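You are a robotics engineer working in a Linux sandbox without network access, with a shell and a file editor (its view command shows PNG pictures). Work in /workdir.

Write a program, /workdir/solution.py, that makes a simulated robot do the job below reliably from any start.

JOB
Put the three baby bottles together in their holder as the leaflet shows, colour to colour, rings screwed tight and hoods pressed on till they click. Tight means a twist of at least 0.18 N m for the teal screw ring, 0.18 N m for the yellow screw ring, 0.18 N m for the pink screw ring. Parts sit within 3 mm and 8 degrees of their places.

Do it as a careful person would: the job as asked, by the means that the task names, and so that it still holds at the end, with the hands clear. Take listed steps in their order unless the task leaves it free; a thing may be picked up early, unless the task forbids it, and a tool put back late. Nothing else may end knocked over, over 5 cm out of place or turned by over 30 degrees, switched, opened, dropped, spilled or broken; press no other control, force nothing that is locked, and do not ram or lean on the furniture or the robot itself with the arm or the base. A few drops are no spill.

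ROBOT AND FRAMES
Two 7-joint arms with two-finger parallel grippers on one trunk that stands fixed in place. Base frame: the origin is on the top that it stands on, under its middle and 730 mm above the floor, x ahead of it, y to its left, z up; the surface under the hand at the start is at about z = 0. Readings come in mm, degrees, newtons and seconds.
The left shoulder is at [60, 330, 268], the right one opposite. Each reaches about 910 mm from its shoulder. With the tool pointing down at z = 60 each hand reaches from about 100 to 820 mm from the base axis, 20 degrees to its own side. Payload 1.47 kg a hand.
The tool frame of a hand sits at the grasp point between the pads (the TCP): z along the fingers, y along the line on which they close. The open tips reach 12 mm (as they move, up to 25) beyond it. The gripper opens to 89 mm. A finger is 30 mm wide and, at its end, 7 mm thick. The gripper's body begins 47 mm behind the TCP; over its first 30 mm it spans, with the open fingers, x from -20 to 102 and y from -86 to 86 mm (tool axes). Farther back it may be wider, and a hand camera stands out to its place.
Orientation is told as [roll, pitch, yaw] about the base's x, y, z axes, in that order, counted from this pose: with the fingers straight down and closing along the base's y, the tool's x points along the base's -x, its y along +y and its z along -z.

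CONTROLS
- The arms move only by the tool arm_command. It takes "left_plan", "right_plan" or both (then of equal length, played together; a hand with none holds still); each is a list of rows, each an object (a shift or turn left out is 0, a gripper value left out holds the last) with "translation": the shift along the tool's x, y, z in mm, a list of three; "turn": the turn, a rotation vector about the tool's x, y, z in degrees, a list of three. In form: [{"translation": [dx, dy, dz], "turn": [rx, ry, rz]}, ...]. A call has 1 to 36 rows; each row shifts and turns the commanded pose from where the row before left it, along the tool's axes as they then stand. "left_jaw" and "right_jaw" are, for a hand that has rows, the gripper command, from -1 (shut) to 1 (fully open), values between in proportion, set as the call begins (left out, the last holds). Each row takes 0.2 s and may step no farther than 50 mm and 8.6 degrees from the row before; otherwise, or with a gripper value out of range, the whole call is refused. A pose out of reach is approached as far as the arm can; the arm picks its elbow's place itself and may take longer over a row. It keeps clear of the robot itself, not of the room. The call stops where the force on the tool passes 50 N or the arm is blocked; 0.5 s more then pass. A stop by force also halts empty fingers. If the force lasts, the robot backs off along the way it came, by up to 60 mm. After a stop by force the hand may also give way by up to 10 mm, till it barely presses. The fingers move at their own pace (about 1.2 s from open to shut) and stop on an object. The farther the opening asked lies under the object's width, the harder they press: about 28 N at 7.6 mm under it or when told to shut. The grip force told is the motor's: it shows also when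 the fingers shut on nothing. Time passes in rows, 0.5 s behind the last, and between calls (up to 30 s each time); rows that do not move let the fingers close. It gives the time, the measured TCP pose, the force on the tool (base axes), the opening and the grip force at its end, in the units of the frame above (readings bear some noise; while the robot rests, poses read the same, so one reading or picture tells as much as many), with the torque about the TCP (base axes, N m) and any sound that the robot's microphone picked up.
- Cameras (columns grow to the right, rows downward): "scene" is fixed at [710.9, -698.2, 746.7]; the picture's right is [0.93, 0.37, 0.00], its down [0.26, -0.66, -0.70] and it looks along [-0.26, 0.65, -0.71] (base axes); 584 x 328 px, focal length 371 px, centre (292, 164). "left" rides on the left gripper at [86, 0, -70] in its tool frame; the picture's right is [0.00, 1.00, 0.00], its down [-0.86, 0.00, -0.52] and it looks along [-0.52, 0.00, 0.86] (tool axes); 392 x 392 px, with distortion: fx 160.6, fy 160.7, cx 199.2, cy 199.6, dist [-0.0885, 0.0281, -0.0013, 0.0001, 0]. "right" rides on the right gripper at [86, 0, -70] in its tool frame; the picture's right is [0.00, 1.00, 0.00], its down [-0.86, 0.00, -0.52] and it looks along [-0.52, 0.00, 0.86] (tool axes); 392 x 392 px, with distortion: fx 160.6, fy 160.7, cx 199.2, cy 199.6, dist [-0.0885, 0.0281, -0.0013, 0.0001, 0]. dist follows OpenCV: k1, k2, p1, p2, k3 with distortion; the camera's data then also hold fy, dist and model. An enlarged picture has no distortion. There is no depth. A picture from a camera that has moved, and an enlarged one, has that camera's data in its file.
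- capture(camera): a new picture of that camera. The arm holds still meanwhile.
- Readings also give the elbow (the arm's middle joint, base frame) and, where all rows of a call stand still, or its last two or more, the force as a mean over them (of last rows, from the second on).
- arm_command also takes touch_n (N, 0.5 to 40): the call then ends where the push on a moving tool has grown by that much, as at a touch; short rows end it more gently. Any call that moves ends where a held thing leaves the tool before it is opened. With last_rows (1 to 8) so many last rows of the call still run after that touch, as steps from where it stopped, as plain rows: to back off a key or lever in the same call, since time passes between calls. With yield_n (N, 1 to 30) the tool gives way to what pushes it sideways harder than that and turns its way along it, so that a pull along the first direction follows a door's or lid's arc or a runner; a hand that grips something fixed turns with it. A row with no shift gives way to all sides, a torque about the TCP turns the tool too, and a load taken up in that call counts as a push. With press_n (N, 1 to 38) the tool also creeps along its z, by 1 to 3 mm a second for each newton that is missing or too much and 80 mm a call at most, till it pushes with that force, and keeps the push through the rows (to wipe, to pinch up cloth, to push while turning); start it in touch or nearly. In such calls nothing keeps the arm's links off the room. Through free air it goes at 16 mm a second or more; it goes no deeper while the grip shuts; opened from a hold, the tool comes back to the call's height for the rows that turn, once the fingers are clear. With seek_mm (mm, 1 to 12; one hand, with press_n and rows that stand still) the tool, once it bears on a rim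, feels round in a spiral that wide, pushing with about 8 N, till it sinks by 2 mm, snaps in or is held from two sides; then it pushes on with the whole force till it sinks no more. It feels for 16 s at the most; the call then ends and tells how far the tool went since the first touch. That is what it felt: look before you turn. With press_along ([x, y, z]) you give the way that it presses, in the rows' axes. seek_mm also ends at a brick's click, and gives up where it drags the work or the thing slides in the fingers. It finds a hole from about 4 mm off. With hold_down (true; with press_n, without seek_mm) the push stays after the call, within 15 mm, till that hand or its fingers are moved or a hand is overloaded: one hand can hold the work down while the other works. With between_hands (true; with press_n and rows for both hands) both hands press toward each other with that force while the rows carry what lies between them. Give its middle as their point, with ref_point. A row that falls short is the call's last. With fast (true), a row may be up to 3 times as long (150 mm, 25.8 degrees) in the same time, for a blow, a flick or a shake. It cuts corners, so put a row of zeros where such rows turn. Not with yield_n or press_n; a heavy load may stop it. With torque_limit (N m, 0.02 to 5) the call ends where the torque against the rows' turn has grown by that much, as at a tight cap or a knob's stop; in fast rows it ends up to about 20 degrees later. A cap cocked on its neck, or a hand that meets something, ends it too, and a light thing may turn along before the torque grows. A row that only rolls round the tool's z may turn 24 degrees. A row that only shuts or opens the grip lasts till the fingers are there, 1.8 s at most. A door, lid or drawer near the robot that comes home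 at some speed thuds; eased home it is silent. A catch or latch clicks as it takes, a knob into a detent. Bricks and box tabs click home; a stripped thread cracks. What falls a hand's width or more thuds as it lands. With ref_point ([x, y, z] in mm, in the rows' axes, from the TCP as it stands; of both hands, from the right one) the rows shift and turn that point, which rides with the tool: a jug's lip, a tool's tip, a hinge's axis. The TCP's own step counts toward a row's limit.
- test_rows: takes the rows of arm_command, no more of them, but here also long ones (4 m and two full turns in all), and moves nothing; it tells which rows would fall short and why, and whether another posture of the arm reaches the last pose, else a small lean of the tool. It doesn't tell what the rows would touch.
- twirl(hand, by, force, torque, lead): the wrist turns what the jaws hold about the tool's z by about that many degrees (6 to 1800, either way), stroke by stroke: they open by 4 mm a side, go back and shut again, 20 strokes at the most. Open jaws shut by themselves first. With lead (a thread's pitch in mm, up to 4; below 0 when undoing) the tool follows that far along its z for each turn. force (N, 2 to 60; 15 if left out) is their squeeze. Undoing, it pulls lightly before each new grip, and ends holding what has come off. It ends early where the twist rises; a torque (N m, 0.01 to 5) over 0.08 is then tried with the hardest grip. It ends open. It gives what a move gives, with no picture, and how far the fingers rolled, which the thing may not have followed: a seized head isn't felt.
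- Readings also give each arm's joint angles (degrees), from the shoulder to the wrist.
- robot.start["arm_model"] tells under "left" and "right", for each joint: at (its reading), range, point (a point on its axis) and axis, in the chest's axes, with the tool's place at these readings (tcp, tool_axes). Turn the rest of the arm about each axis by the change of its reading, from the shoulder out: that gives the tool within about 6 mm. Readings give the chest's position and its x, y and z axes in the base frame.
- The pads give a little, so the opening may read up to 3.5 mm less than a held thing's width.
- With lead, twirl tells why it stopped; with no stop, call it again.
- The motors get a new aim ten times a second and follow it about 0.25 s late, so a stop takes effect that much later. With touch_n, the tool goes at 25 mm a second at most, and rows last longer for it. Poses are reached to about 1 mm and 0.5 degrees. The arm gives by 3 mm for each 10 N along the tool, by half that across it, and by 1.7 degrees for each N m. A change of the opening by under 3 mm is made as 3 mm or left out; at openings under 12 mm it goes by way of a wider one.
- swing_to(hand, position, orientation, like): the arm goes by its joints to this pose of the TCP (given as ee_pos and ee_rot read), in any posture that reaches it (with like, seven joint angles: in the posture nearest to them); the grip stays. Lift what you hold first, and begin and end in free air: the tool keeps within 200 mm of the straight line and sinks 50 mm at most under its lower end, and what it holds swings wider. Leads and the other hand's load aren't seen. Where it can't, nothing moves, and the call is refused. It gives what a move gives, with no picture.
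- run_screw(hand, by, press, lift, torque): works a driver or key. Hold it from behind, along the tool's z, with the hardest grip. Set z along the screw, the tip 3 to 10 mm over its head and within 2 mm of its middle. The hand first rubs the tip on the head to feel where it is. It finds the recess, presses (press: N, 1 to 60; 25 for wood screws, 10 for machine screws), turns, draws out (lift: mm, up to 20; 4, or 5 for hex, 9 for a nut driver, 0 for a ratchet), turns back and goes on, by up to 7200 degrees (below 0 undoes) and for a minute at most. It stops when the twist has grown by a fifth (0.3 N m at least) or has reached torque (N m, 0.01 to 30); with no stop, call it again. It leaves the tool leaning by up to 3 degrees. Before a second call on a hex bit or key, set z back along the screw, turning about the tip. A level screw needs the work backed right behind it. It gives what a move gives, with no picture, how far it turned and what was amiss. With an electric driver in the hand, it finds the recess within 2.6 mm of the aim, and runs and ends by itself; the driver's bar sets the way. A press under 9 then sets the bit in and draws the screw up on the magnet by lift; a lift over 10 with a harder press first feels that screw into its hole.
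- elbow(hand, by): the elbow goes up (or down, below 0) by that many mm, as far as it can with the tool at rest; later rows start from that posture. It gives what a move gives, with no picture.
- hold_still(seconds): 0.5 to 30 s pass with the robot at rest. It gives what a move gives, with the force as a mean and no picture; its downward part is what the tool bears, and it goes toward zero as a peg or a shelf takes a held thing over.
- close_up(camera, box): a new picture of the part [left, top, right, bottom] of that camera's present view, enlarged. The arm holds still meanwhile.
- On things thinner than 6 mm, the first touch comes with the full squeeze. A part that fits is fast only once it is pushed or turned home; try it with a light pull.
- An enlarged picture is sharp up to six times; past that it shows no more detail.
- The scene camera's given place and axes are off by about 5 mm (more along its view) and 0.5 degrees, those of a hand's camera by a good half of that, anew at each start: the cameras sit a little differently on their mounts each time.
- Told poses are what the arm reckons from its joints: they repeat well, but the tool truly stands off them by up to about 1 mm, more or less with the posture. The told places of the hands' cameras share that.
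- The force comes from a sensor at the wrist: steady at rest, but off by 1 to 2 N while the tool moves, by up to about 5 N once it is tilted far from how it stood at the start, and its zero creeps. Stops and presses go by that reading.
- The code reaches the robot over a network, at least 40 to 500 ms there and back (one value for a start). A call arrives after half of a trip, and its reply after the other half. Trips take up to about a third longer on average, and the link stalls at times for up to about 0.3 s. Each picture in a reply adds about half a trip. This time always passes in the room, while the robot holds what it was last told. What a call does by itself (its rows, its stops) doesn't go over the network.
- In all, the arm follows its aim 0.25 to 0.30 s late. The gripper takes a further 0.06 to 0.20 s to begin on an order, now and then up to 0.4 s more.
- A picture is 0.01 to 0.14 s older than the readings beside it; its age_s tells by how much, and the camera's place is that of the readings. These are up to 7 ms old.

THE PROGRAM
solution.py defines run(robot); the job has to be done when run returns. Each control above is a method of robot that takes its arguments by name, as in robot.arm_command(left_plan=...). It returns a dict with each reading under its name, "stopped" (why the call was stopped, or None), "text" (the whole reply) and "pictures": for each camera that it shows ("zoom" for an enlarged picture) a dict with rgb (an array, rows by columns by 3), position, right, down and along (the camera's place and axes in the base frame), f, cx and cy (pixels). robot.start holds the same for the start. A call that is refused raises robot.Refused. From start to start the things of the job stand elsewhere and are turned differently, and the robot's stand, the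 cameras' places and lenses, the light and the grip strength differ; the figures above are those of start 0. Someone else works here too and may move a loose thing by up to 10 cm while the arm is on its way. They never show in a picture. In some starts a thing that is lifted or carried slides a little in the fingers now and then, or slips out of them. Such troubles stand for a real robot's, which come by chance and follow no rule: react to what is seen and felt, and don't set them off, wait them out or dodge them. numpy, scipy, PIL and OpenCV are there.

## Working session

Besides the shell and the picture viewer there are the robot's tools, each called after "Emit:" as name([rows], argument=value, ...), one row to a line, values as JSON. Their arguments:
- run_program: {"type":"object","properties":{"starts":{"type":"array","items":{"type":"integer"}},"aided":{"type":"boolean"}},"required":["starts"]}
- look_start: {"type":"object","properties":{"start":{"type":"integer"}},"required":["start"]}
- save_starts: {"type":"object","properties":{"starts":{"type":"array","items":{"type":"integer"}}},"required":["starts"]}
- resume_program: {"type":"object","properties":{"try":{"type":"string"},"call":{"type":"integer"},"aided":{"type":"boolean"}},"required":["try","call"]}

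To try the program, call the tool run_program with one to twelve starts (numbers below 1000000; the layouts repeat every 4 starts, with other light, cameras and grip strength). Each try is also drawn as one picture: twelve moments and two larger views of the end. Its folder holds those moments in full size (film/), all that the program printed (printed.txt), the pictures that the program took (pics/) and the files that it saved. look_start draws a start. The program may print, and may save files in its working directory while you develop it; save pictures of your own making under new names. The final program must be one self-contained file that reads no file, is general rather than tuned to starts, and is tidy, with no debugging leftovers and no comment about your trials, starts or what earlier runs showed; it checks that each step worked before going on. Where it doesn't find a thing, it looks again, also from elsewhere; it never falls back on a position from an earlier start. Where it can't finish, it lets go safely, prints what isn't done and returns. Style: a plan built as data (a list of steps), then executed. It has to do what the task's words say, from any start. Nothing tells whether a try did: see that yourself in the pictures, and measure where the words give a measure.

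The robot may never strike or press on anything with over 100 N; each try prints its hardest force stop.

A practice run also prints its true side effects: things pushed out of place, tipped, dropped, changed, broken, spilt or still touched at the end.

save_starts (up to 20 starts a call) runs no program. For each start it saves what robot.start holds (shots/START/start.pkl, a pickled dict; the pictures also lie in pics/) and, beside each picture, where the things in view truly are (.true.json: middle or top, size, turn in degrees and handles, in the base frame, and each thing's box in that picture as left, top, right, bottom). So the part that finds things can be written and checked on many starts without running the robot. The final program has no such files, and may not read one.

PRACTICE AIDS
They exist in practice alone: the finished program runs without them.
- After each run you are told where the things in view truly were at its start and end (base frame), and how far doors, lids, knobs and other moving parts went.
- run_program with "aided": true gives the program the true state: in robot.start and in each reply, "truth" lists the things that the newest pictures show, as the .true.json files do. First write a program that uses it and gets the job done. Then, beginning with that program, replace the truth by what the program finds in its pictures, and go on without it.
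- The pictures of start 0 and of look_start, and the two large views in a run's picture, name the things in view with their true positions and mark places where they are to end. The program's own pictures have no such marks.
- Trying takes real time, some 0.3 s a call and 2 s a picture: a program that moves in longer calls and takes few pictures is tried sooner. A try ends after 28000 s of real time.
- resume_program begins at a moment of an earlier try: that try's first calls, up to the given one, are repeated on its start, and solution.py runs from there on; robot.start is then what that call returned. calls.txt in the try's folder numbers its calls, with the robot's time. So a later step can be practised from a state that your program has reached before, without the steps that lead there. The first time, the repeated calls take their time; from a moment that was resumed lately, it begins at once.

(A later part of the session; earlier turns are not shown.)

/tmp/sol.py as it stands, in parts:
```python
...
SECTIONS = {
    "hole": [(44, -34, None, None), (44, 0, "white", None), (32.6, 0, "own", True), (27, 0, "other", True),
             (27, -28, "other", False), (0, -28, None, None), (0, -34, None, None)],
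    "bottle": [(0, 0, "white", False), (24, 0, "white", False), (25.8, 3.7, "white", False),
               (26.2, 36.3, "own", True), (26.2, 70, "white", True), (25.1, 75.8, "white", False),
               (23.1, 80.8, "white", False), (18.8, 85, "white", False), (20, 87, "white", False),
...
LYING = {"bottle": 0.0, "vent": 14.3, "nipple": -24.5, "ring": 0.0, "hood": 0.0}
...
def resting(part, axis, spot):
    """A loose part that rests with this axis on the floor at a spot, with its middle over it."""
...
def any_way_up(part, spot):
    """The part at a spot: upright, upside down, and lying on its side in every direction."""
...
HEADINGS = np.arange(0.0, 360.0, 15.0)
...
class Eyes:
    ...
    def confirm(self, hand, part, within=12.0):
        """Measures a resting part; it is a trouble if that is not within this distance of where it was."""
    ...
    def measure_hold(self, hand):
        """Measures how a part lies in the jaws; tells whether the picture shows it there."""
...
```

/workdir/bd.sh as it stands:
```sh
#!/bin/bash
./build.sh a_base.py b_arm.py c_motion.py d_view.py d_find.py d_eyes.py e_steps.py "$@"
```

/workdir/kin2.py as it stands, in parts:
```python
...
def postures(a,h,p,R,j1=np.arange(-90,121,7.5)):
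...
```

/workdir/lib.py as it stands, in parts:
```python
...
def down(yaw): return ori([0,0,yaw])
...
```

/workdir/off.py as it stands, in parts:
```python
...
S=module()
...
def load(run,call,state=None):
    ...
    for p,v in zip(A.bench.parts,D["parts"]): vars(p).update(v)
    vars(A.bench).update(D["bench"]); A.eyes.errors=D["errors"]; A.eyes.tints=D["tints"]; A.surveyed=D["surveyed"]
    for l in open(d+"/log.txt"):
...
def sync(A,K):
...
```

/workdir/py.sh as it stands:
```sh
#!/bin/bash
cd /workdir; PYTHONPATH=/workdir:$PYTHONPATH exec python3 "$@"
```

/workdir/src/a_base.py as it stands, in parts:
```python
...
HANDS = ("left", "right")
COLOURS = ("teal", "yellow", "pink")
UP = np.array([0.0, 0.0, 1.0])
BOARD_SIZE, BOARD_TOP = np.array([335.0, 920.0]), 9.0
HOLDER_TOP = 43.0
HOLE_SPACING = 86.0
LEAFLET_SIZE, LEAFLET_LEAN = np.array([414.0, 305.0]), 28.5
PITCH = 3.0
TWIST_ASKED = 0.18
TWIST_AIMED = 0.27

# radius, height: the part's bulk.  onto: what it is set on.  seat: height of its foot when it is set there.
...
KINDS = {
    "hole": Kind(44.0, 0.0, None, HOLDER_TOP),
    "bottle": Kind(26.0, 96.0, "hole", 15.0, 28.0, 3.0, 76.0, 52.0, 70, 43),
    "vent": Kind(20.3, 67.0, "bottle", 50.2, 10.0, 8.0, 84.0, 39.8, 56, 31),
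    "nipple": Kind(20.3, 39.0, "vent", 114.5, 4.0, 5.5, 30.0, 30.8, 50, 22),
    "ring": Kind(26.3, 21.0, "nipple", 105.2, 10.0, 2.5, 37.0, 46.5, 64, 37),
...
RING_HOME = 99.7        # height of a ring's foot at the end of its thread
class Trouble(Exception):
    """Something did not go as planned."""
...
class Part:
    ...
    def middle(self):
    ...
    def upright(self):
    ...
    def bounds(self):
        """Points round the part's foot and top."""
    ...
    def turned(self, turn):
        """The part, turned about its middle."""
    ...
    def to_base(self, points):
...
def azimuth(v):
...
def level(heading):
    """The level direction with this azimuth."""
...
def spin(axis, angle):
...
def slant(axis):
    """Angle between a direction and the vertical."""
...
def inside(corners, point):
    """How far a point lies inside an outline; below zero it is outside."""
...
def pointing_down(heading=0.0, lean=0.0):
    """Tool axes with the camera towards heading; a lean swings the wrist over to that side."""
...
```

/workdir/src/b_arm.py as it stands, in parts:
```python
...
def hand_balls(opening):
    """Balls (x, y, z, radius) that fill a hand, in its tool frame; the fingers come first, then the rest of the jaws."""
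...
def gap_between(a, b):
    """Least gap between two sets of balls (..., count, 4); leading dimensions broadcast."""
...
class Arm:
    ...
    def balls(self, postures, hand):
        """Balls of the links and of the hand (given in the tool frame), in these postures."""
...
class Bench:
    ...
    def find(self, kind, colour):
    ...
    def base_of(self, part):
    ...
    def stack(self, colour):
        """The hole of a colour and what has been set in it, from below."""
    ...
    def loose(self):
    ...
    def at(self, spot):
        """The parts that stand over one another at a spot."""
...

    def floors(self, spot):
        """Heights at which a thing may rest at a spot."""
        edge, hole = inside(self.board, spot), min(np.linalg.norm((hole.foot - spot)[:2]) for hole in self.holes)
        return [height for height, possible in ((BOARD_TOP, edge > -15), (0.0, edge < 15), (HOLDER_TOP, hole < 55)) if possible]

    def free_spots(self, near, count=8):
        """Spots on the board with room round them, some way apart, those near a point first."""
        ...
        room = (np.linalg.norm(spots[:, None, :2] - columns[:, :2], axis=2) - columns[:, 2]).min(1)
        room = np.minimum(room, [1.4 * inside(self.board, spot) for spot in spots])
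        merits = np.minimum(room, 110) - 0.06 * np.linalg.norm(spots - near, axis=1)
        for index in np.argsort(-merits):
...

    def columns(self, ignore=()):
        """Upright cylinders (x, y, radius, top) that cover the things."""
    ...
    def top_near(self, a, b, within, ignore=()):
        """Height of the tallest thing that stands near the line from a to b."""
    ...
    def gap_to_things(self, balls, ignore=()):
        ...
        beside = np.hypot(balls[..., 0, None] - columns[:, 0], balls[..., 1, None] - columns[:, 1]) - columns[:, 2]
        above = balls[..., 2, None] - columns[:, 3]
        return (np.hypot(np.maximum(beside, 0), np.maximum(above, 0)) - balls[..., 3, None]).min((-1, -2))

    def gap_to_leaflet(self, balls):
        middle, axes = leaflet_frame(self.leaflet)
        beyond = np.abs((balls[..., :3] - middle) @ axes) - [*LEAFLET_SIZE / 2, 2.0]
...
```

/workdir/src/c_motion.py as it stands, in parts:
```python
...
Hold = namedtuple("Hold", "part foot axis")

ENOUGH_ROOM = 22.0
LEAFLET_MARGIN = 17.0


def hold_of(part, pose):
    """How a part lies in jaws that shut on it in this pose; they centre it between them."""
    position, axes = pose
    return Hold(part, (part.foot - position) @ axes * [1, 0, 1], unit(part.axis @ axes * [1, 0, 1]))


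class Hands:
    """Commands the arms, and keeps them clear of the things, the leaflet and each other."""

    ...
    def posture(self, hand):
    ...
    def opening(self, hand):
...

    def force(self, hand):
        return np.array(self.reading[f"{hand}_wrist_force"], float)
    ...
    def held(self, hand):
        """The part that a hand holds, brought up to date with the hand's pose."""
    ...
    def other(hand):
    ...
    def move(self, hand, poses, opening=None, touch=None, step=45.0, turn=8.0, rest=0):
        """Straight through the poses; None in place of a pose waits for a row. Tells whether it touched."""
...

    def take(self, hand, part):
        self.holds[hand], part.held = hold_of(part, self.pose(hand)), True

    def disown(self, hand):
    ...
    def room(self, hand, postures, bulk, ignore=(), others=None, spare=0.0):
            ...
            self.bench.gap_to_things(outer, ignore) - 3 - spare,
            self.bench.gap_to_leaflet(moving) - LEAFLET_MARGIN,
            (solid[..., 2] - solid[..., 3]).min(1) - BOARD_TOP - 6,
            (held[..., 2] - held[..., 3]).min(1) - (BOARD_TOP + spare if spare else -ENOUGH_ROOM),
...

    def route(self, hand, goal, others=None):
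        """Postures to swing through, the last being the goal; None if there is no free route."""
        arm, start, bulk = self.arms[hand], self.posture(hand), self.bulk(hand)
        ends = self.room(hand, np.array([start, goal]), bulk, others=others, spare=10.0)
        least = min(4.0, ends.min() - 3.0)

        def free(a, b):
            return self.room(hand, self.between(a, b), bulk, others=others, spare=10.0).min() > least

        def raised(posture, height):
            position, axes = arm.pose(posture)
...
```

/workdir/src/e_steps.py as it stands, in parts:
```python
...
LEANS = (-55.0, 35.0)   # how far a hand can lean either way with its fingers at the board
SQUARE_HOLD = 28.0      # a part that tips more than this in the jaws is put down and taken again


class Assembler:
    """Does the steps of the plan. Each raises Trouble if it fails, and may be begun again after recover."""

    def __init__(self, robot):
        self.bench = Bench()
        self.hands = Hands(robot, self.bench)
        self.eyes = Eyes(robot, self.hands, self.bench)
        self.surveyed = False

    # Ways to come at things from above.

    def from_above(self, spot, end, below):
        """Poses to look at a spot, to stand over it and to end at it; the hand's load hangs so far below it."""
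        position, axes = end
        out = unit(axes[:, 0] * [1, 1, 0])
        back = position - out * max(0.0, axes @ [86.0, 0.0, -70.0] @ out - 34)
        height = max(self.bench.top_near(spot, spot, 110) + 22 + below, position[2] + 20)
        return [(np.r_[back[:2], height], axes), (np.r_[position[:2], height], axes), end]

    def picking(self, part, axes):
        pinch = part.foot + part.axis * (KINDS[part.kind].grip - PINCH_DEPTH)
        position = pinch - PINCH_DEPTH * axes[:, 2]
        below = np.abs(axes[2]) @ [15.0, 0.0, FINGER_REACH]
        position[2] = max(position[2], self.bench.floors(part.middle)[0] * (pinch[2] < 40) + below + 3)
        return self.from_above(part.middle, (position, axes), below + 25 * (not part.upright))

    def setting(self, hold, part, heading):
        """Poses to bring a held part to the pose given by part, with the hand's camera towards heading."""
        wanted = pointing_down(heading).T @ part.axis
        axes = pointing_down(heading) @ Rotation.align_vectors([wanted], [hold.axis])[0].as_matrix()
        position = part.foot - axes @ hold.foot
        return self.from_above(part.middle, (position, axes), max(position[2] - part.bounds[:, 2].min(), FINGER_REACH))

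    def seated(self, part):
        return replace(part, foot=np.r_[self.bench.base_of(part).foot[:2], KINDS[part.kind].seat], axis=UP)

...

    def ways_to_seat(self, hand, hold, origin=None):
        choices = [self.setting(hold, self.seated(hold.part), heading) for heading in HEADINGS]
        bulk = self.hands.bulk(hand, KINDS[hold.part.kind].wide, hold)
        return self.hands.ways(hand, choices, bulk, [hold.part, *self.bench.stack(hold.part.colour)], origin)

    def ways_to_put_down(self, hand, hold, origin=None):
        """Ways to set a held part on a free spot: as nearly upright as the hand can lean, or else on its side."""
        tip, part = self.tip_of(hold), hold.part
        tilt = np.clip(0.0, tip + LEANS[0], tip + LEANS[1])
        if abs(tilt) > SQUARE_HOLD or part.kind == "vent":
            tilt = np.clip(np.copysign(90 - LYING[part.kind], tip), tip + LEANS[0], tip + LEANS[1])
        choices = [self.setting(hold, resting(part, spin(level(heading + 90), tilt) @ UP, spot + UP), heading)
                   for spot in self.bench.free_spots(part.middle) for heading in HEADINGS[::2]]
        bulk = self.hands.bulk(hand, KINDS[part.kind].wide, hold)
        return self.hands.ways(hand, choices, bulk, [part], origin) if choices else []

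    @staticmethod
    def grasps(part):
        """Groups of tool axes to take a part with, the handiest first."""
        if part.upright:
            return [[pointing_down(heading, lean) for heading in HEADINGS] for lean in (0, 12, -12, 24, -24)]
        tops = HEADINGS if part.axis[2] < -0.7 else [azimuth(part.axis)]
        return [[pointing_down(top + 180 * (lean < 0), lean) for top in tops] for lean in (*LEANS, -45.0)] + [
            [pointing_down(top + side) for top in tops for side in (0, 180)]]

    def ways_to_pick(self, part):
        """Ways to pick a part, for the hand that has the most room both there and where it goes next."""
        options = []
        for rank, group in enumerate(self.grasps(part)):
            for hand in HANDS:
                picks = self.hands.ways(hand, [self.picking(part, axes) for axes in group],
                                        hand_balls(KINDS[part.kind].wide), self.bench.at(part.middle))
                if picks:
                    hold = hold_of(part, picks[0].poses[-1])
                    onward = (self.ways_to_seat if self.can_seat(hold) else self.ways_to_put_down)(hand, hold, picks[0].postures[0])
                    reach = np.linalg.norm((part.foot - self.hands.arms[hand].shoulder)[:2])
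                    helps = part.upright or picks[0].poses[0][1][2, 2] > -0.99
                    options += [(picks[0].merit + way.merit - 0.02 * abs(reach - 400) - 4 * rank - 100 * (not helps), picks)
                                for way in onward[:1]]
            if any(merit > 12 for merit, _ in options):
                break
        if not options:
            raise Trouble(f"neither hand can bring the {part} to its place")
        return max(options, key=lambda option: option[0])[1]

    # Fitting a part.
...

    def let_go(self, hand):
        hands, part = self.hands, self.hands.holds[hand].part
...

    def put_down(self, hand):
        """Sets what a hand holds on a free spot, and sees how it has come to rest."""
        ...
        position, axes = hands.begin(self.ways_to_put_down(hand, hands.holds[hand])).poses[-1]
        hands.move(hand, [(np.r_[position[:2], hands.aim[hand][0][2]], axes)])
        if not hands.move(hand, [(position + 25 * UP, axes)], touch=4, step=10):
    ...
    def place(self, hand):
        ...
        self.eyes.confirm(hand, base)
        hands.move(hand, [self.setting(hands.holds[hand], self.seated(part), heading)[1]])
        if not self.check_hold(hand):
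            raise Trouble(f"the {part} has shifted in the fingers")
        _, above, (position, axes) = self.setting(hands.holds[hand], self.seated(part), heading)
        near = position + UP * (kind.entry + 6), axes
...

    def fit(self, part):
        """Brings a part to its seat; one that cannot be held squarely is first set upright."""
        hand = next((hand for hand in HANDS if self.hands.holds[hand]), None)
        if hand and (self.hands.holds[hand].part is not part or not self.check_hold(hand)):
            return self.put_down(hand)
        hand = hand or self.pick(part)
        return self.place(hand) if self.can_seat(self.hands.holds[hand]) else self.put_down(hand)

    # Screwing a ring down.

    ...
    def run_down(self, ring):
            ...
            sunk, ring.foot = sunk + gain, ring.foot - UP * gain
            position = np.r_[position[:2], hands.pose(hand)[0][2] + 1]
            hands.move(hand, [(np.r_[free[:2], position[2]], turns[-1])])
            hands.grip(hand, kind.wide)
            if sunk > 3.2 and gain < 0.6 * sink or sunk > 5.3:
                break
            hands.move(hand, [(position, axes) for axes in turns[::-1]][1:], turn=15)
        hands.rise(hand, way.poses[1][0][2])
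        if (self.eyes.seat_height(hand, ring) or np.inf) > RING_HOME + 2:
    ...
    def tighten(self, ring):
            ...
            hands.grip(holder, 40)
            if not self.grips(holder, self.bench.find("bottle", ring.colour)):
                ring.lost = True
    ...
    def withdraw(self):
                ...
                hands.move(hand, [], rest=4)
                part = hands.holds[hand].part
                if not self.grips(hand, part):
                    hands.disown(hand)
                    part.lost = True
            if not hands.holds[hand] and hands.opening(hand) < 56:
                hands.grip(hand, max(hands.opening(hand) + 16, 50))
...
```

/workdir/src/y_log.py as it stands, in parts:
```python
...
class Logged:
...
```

View /tmp/m.png

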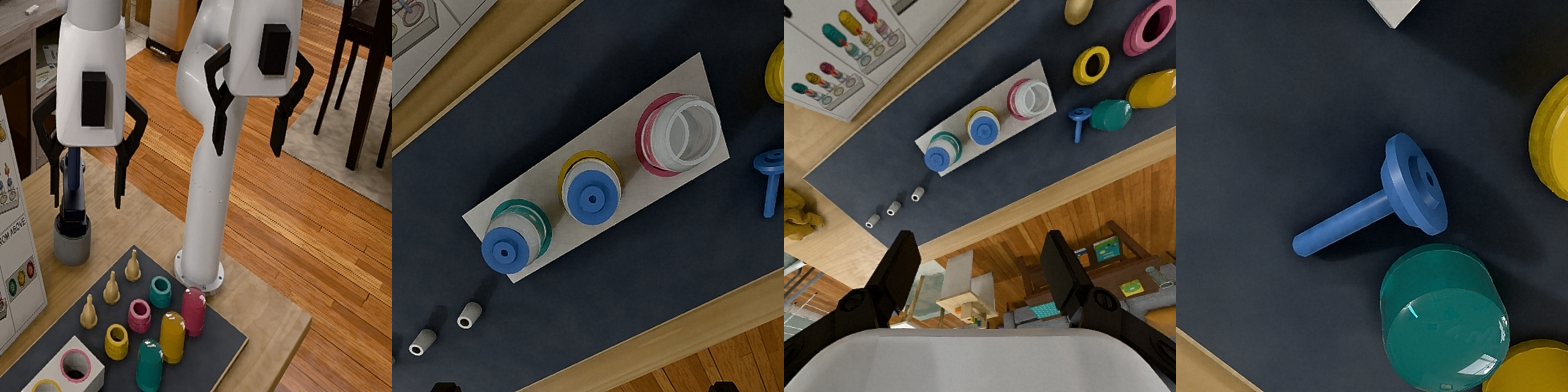

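```bash
cd /workdir; python3 - <<'E'
def edit(p,*pairs):
    s=open(p).read()
    for a,b in pairs:
        if isinstance(a,tuple):
            i=s.index(a[0]); j=s.index(a[1],i); s=s[:i]+b+s[j:]
        else:
            assert s.count(a)==1,(p,a,s.count(a)); s=s.replace(a,b)
    open(p,'w').write(s)
import inspect
open('/workdir/ed.py','w').write('''def edit(p,*pairs):
    p="/workdir/src/"+p; s=open(p).read()
    for a,b in pairs:
        if isinstance(a,tuple):
            i=s.index(a[0]); j=s.index(a[1],i) if a[1] else len(s); s=s[:i]+b+s[j:]
        else:
            assert s.count(a)==1,(p,a,s.count(a)); s=s.replace(a,b)
    open(p,'w').write(s)
''')
E
cat > /tmp/e.py <<'E'
from ed import edit
edit("a_base.py",("HOLDER_TOP = 43.0\n","HOLDER_SIZE, HOLDER_TOP = np.array([260.0, 88.0]), 43.0\n"),
 ("TWIST_ASKED = 0.18\nTWIST_AIMED = 0.27\n","TWIST_AIMED = 0.27      # N m; half as much again as the job asks for\n"))
edit("b_arm.py",
 ('''    def floors(self, spot):
        """Heights at which a thing may rest at a spot."""
        edge, hole = inside(self.board, spot), min(np.linalg.norm((hole.foot - spot)[:2]) for hole in self.holes)
        return [height for height, possible in ((BOARD_TOP, edge > -15), (0.0, edge < 15), (HOLDER_TOP, hole < 55)) if possible]
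''','''    def beside_holder(self, points):
        """Level distance of points from the holder."""
        offsets = (points[..., :3] - self.holder) @ np.stack([self.row, np.cross(UP, self.row)], 1)
        return np.linalg.norm(np.maximum(np.abs(offsets) - HOLDER_SIZE / 2, 0), axis=-1)

    def floors(self, spot):
        """Heights at which a thing may rest at a spot."""
        edge, holder = inside(self.board, spot), self.beside_holder(spot)
        return [height for height, possible in ((BOARD_TOP, edge > -15), (0.0, edge < 15), (HOLDER_TOP, holder < 15)) if possible]
'''),
 ("        room = np.minimum(room, [1.4 * inside(self.board, spot) for spot in spots])\n",
  "        room = np.min([room, self.beside_holder(spots), [1.4 * inside(self.board, spot) for spot in spots]], 0)\n"),
 ('''        above = balls[..., 2, None] - columns[:, 3]
''','''        above = balls[..., 2, None] - columns[:, 3]
        if not any(hole in ignore for hole in self.holes):
            beside = np.concatenate([beside, self.beside_holder(balls)[..., None]], -1)
            above = np.concatenate([above, balls[..., 2, None] - HOLDER_TOP], -1)
'''))
edit("c_motion.py",
 ('''ENOUGH_ROOM = 22.0
LEAFLET_MARGIN = 17.0
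''','''ENOUGH_ROOM = 22.0
'''),
 (('def hold_of','class Hands'),'''def hold_of(part, pose):
    """How a part lies in jaws that shut on it in this pose."""
    position, axes = pose
    return Hold(part, (part.foot - position) @ axes, part.axis @ axes)


'''),
 ('''    def force(self, hand):''','''    def grips(self, hand):
        """Whether the jaws bear on something."""
        return self.reading[f"{hand}_grasp_force"] > 2.5 and self.opening(hand) > 3

    def force(self, hand):'''),
 ('''    def take(self, hand, part):
        self.holds[hand], part.held = hold_of(part, self.pose(hand)), True
''','''    def take(self, hand, part, pose):
        self.holds[hand], part.held = hold_of(part, pose), True
'''),
 ("            self.bench.gap_to_leaflet(moving) - LEAFLET_MARGIN,\n",
  "            self.bench.gap_to_leaflet(links[:, arm.link_of > 0]) - 17,\n            self.bench.gap_to_leaflet(held) - 9 - spare,\n"),
 (('    def route(self, hand, goal, others=None):','        def free(a, b):'),'''    def route(self, hand, goal, others=None):
        """Postures to swing through, the last being the goal; None if there is no free route."""
        return self.route_with(4.0, hand, goal, others) or self.route_with(-4.0, hand, goal, others)

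    def route_with(self, least, hand, goal, others):
        """A route that has this much room, or nearly as much as its ends."""
        arm, start, bulk = self.arms[hand], self.posture(hand), self.bulk(hand)
        least = min(least, self.room(hand, np.array([start, goal]), bulk, others=others, spare=10.0).min() - 3.0)

'''))
edit("e_steps.py",
 ('''SQUARE_HOLD = 28.0      # a part that tips more than this in the jaws is put down and taken again
''','''SQUARE_HOLD = 28.0      # a part that tips more than this in the jaws is put down and taken again
STEM = (22.0, 26, 1)    # a vent's stem: where the pads bear on it, and the jaw openings round it and on it

# Tool axes to choose from; how far from a part's foot the pads bear; jaw openings round it and on it.
Grasp = namedtuple("Grasp", "axes along wide shut")


def useful_grasps(part):
    """Grasps that bring a part nearer to standing on its seat, the handiest first."""
    kind = KINDS[part.kind]
    usual = kind.grip - PINCH_DEPTH, kind.wide, kind.shut
    if part.upright:
        tilt = Rotation.align_vectors([part.axis], [UP])[0].as_matrix()
        return [Grasp([tilt @ pointing_down(heading, lean) for heading in HEADINGS], *usual) for lean in (0, 12, -12, 24, -24)]
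    tops, where = [azimuth(part.axis)], usual
    if part.axis[2] < -0.7:
        tops, where = HEADINGS, STEM if part.kind == "vent" else usual
    return [Grasp([pointing_down(top + 180 * (lean < 0), lean) for top in tops], *where) for lean in (*LEANS, -45.0)]


def other_grasps(part):
    """Grasps that will only do to move a part to where there is more room."""
    kind = KINDS[part.kind]

    def grasp(turns, leans, where):
        headings = HEADINGS if abs(part.axis[2]) > 0.7 else azimuth(part.axis) + np.array(turns)
        return Grasp([pointing_down(heading, lean) for heading in headings for lean in leans], *where)

    leans = (0, 15, -15, 30, -30, -45)
    spots = {"bottle": (48, 20, 72), "vent": (62,) * (abs(part.axis[2]) < 0.7), "nipple": (8,)}.get(part.kind, [kind.height / 2])
    grasps = [grasp((0, 180), leans, (along, 2 * kind.radius + 11, kind.shut)) for along in spots]
    if part.kind == "vent":
        grasps.append(grasp((0, 180), leans[:3], STEM))
    if part.kind != "bottle" and abs(part.axis[2]) < 0.7:
        length = kind.height + kind.radius * abs(part.axis[2])
        grasps.append(grasp((90, 270), leans, (kind.height / 2, length + 14, kind.height - 10)))
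    return grasps
'''),
 (('    def picking(self, part, axes):','    def setting('),'''    def picking(self, part, axes, along):
        pinch = part.foot + part.axis * along
        position = pinch - PINCH_DEPTH * axes[:, 2]
        below = np.abs(axes[2]) @ [15.0, KINDS[part.kind].radius, FINGER_REACH]
        floor = min(part.bounds[:, 2].min() + 4, self.bench.floors(pinch)[0])
        position[2] = max(position[2], floor + below + 3)
        return self.from_above(part.middle, (position, axes), below + 25 * (not part.upright))

    def bringing(self, hold, part, axes):
        """Poses to bring a held part to the pose given by part."""
        position = part.foot - axes @ hold.foot
        return self.from_above(part.middle, (position, axes), max(position[2] - part.bounds[:, 2].min(), FINGER_REACH))

'''),
 (('    def setting(','    def ways_to_seat('),'''    def seating(self, hold, heading):
        """Poses to stand a held part on its seat, with the hand's camera towards heading."""
        part, axes = hold.part, pointing_down(heading) @ Rotation.align_vectors([-UP], [hold.axis])[0].as_matrix()
        return self.bringing(hold, replace(part, foot=np.r_[self.bench.base_of(part).foot[:2], KINDS[part.kind].seat], axis=UP), axes)

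    @staticmethod
    def can_seat(hold):
        """A vent cannot stand on the board, so it goes to its bottle even if it is held aslant, but by its head."""
        if hold.part.kind == "vent":
            return slant(-hold.axis) < 50 and np.linalg.norm(hold.foot - PINCH_DEPTH * UP) > 45
        return slant(-hold.axis) < SQUARE_HOLD

'''),
 ("        choices = [self.setting(hold, self.seated(hold.part), heading) for heading in HEADINGS]\n","        choices = [self.seating(hold, heading) for heading in HEADINGS]\n"),
 (('    def ways_to_put_down(','    def let_go('),'''    def ways_to_put_down(self, hand, hold, origin=None):
        """Ways to set a held part on a free spot: upright if the hand can lean so, or else on its side or its top."""
        part, leans = hold.part, np.arange(LEANS[0], LEANS[1] + 1)
        slants = np.array([slant(pointing_down(0, lean) @ hold.axis) for lean in leans])
        for rest in [0.0] * (part.kind != "vent") + [90 - LYING[part.kind], 180.0]:
            misses = np.abs(slants - rest) + 0.05 * np.abs(leans)
            if misses.min() < SQUARE_HOLD:
                break
        choices = [self.bringing(hold, resting(part, axes @ hold.axis, spot + UP), axes)
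                   for axes in (pointing_down(heading, leans[misses.argmin()]) for heading in HEADINGS[::2])
                   for spot in self.bench.free_spots(part.middle)]
        bulk = self.hands.bulk(hand, KINDS[part.kind].wide, hold)
        return self.hands.ways(hand, choices, bulk, [part], origin) if choices else []

    def ways_to_pick(self, part, grasps):
        """One of the grasps and ways to pick a part by it, for the hand that has the most room there and further on."""
        options = []
        for rank, grasp in enumerate(grasps):
            for hand in HANDS:
                picks = self.hands.ways(hand, [self.picking(part, axes, grasp.along) for axes in grasp.axes],
                                        hand_balls(grasp.wide), [part, *self.bench.at(part.middle)])
                if picks:
                    hold = hold_of(part, picks[0].poses[-1])
                    onward = (self.ways_to_seat if self.can_seat(hold) else self.ways_to_put_down)(hand, hold, picks[0].postures[0])
                    reach = np.linalg.norm((part.foot - self.hands.arms[hand].shoulder)[:2])
                    options += [(picks[0].merit + way.merit - 0.02 * abs(reach - 400) - 4 * rank, grasp, picks) for way in onward[:1]]
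            if any(merit > 12 for merit, *_ in options):
                break
        return max(options, key=lambda option: option[0])[1:] if options else None

    def choose_pick(self, part):
        """The part to pick, the grasp and the ways. What is hemmed in is first moved, or else its neighbour is."""
        distances = {other: np.linalg.norm(other.middle - part.middle) for other in self.bench.loose()
                     if other is part or not (other.kind == "vent" and other.upright)}
        for target in sorted(distances, key=distances.get):
            for grasps in (useful_grasps(target), other_grasps(target)) if distances[target] < 100 else ():
                if found := self.ways_to_pick(target, grasps):
                    return target, *found
        raise Trouble(f"neither hand can get at the {part}")

    # Fitting a part.

    def pick(self, part, grasp, ways):
        hands, way = self.hands, self.hands.begin(ways)
        hand, axes, before = way.hand, way.poses[0][1], azimuth(part.axis)
        self.eyes.confirm(hand, part)
        if abs(part.axis[2]) < 0.7:
            axes = spin(UP, azimuth(part.axis) - before) @ axes
        _, above, pose = self.picking(part, axes, grasp.along)
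        hands.move(hand, [above], grasp.wide)
        if hands.move(hand, [pose], touch=5, step=10):
            part.lost = True
            raise Trouble(f"the fingers met something at the {part}")
        if part.upright:
            self.eyes.confirm(hand, part, within=4.0)
            pose = self.picking(part, axes, grasp.along)[-1]
        hands.settle(hand, pose, 1.0, tries=1)
        hands.grip(hand, grasp.shut)
        if not hands.grips(hand):
            part.lost = True
            raise Trouble(f"the fingers did not shut on the {part}")
        hands.take(hand, part, pose)
        lift = self.bench.top_near(part.foot, part.foot, 110) + 30 - part.bounds[:, 2].min()
        hands.rise(hand, pose[0][2] + max(lift, 40))
        return hand

    def check_hold(self, hand):
        """Tells whether the part in the jaws can go to its seat as it is held."""
        seen = self.hands.grips(hand) and self.eyes.measure_hold(hand)
        if not self.hands.grips(hand):
            raise Trouble(f"the {self.hands.holds[hand].part} has slipped out of the fingers")
        return seen and self.can_seat(self.hands.holds[hand])

'''),
 (('    def put_down(self, hand):','        hands.move(hand, [(np.r_[position[:2], hands.aim'),'''    def handiest(self, hold, ways):
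        """Of the ways to put a held part down, those first after which it can be taken to some use."""
        alike = {}
        for way in ways:
            alike.setdefault(id(way.poses), []).append(way)
        for group in list(alike.values())[:40]:
            position, axes = group[0].poses[-1]
            part = replace(hold.part, foot=position + axes @ hold.foot, axis=axes @ hold.axis, squeeze=np.eye(3))
            if part.upright or self.ways_to_pick(part, useful_grasps(part)):
                return group[:4] + ways
        return ways

    def put_down(self, hand):
        """Sets what a hand holds on a free spot, and sees how it has come to rest."""
        hands, part, hold = self.hands, self.hands.held(hand), self.hands.holds[hand]
        position, axes = hands.begin(self.handiest(hold, self.ways_to_put_down(hand, hold))).poses[-1]
'''),
 ("self.setting(hands.holds[hand], self.seated(part), heading)[1]","self.seating(hands.holds[hand], heading)[1]"),
 ("= self.setting(hands.holds[hand], self.seated(part), heading)","= self.seating(hands.holds[hand], heading)"),
 (('    def fit(self, part):','    # Screwing a ring down.'),'''    def fit(self, part):
        """Brings a part to its seat; one that cannot be held squarely is first set upright."""
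        hand = next((hand for hand in HANDS if self.hands.holds[hand]), None) or self.pick(*self.choose_pick(part))
        if self.check_hold(hand) and self.hands.holds[hand].part is part:
            self.place(hand)
        else:
            self.put_down(hand)

'''),
 ('''            position = np.r_[position[:2], hands.pose(hand)[0][2] + 1]
            hands.move(hand, [(np.r_[free[:2], position[2]], turns[-1])])
''','''            hands.move(hand, [(np.r_[free[:2], hands.pose(hand)[0][2] + 1], turns[-1])])
'''),
 ('''            hands.move(hand, [(position, axes) for axes in turns[::-1]][1:], turn=15)
''','''            position = np.r_[position[:2], max(ring.foot[2], RING_HOME) + kind.grip + 1]
            hands.move(hand, [(position, axes) for axes in turns[::-1]][1:], turn=15)
'''),
 ('''            if not self.grips(holder, self.bench.find("bottle", ring.colour)):''','''            if not hands.grips(holder):'''),
 ('''                part = hands.holds[hand].part
                if not self.grips(hand, part):
                    hands.disown(hand)
                    part.lost = True
''','''                if not hands.grips(hand):
                    hands.holds[hand].part.lost = True
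                    hands.disown(hand)
'''))
E
./py.sh /tmp/e.py && ./bd.sh y_log.py
cat > mc.py <<'E'
"""Monte-Carlo of the planning for fallen parts: mc.py seed count"""
from off import *
from collections import Counter
rng=np.random.default_rng(int(sys.argv[1])); RUNS=["031_start8","031_start5","031_start10","031_start7"]; tally=Counter()
ORDER=["bottle","vent","nipple","ring","hood"]
def scene(L,kind,colour):
    run=RUNS[L]; fs=sorted(glob.glob(f"/workdir/runs/{run}/s[0-9]*.pkl"))
    for f in fs:
        D=pickle.load(open(f,"rb")); P={(p["kind"],p["colour"]):p for p in D["parts"]}
        if D["surveyed"] and P[kind,colour]["stage"]==0: last=f
    A,K=load(run,int(last[-8:-4])); A.hands.holds=dict.fromkeys(S.HANDS)
    for p in A.bench.parts: p.held=False
    return A,K
def surface(p):
    c=np.array([x[:2] for x in S.SECTIONS[p.kind]],float); c=np.vstack([np.linspace(a,b,4) for a,b in zip(c,c[1:])])
    return p.to_base((c[:,None,:1]*S.level(np.arange(0,360,20.))+c[:,None,1:]*S.UP).reshape(-1,3))
def drop(A,part):
    B=A.bench; a,b=part.middle.copy(),B.base_of(part).foot
    while True:
        spot=a+(b-a)*rng.random()+np.r_[rng.normal(size=2)*90,0]; e=S.inside(B.board,spot)
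        if e<-40: continue
        spot[2]=9 if e>0 else 0
        P=S.any_way_up(part,spot); u=rng.random()
        q=P[0] if u<.1 and part.kind!="vent" else P[1] if u<.25 and part.kind not in("nipple","bottle") else P[2].turned(S.spin(S.UP,rng.random()*360))
        s=np.c_[surface(q),np.zeros(len(surface(q)))]
        g=B.gap_to_things(s,[part])
        if g>0.5 and B.gap_to_leaflet(s)>1 and all(S.gap_between(s,A.hands.pedestal(h))>0 for h in S.HANDS): part.foot,part.axis=q.foot,q.axis; return g
for n in range(int(sys.argv[2])):
    L,kind,colour=rng.integers(4),ORDER[rng.integers(5)],S.COLOURS[rng.integers(3)]
    A,K=scene(L,kind,colour); B,H=A.bench,A.hands; part=B.find(kind,colour); g=drop(A,part); t=time.time()
    head=f"L{L} {kind} {colour} at {np.round(part.middle)} tilt {S.slant(part.axis):.0f} az {S.azimuth(part.axis):.0f} gap {g:.0f} holder {B.beside_holder(part.middle):.0f}"; story=[]; ok=False
    try:
        for k in range(6):
            tg,grasp,ways=A.choose_pick(part); w=H.begin(ways); h=w.hand
            H.take(h,tg,w.poses[-1]); hold=H.holds[h]; K.q[h]=w.postures[1]; K.w[h]=grasp.shut+9; sync(A,K)
            story.append(f"{h[0]}{'' if tg is part else ':'+tg.kind} lean {S.slant(-w.poses[-1][1][:,2]):.0f} along {grasp.along:.0f} w {grasp.wide:.0f}")
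            if tg is part and A.can_seat(hold): H.begin(A.ways_to_seat(h,hold)); ok=True; break
            H.held(h); w=H.begin(A.handiest(hold,A.ways_to_put_down(h,hold))); K.q[h]=w.postures[-1]; sync(A,K); H.disown(h)
            sl=S.slant(tg.axis); P=S.any_way_up(tg,np.r_[tg.middle[:2],9]); q=P[0] if sl<35 else P[1] if sl>145 else P[2].turned(S.spin(S.UP,S.azimuth(tg.axis)))
            tg.foot,tg.axis=q.foot,q.axis; K.q[h]=w.postures[1]; K.w[h]=70; sync(A,K); story[-1]+=f" -> {sl:.0f}"
    except S.Trouble as e: story.append(str(e))
    tally[kind,ok,len(story)]+=1
    if not ok or len(story)>4 or any(":" in s for s in story) or len(sys.argv)>3: print("ok  " if ok else "FAIL",head,story,f"{time.time()-t:.0f}s",flush=True)
print(sorted(tally.items()))
E
(timeout 550 ./py.sh mc.py 1 25 v > /tmp/mc1.txt 2>&1 &) ; timeout 550 ./py.sh mc.py 2 50 > /tmp/mc2.txt 2>&1; cat /tmp/mc1.txt /tmp/mc2.txt | cut -c1-260
```

```text
Traceback (most recent call last):
  File "/workdir/mc.py", line 34, in <module>
    tg,grasp,ways=A.choose_pick(part); w=H.begin(ways); h=w.hand
                  ~~~~~~~~~~~~~^^^^^^
  File "/tmp/sol.py", line 1700, in choose_pick
    for grasps in (useful_grasps(target), other_grasps(target)) if distances[target] < 100 else ():
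                                          ~~~~~~~~~~~~^^^^^^^^
  File "/tmp/sol.py", line 1606, in other_grasps
    spots = {"bottle": (48, 20, 72), "vent": (62,) * (abs(part.axis[2]) < 0.7), "nipple": (8,)}.get(part.kind, [kind.height / 2])
                                             ~~~~~~^~~~~~~~~~~~~~~~~~~~~~~~~~~
TypeError: can't multiply sequence by non-int of type 'numpy.bool'
Traceback (most recent call last):
  File "/workdir/mc.py", line 34, in <module>
    tg,grasp,ways=A.choose_pick(part); w=H.begin(ways); h=w.hand
                  ~~~~~~~~~~~~~^^^^^^
  File "/tmp/sol.py", line 1700, in choose_pick
    for grasps in (useful_grasps(target), other_grasps(target)) if distances[target] < 100 else ():
                                          ~~~~~~~~~~~~^^^^^^^^
  File "/tmp/sol.py", line 1606, in other_grasps
    spots = {"bottle": (48, 20, 72), "vent": (62,) * (abs(part.axis[2]) < 0.7), "nipple": (8,)}.get(part.kind, [kind.height / 2])
                                             ~~~~~~^~~~~~~~~~~~~~~~~~~~~~~~~~~
TypeError: can't multiply sequence by non-int of type 'numpy.bool'
```

```bash
cd /workdir; ls; ls src; wc -l src/*.py; cat src/bd.sh 2>/dev/null || cat bd.sh
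```

```text
__pycache__
acc.py
acc2.py
acc3.py
accs.py
bd.sh
bt.sh
build.sh
calib.pkl
col.py
dm.py
e1.py
e10.py
e11.py
e12.py
e13.py
e2.py
e3.py
e4.py
e5.py
e6.py
e7.py
e8.py
e9.py
ed.py
ev.sh
fit1.py
fit2.py
hm.py
kin.py
kin2.py
lg.sh
lib.py
mc.py
mk.sh
mock.py
mocks.sh
montage.py
off.py
ov.py
pics
py.sh
rect.py
rs.sh
runs
scn.py
shots
show.py
solution.py
src
start0
t1.py
t2.py
t3.py
t4.py
t5.py
t6.py
t7.py
t8.py
vis.py
a_base.py
b_arm.py
c_motion.py
d_eyes.py
d_find.py
d_view.py
e_steps.py
x_truth.py
y_log.py
y_resume.py
z_exp.py
   167 src/a_base.py
   227 src/b_arm.py
   314 src/c_motion.py
   295 src/d_eyes.py
   276 src/d_find.py
   286 src/d_view.py
   491 src/e_steps.py
    94 src/x_truth.py
    84 src/y_log.py
    12 src/y_resume.py
    19 src/z_exp.py
  2265 total
#!/bin/bash
./build.sh a_base.py b_arm.py c_motion.py d_view.py d_find.py d_eyes.py e_steps.py "$@"
```

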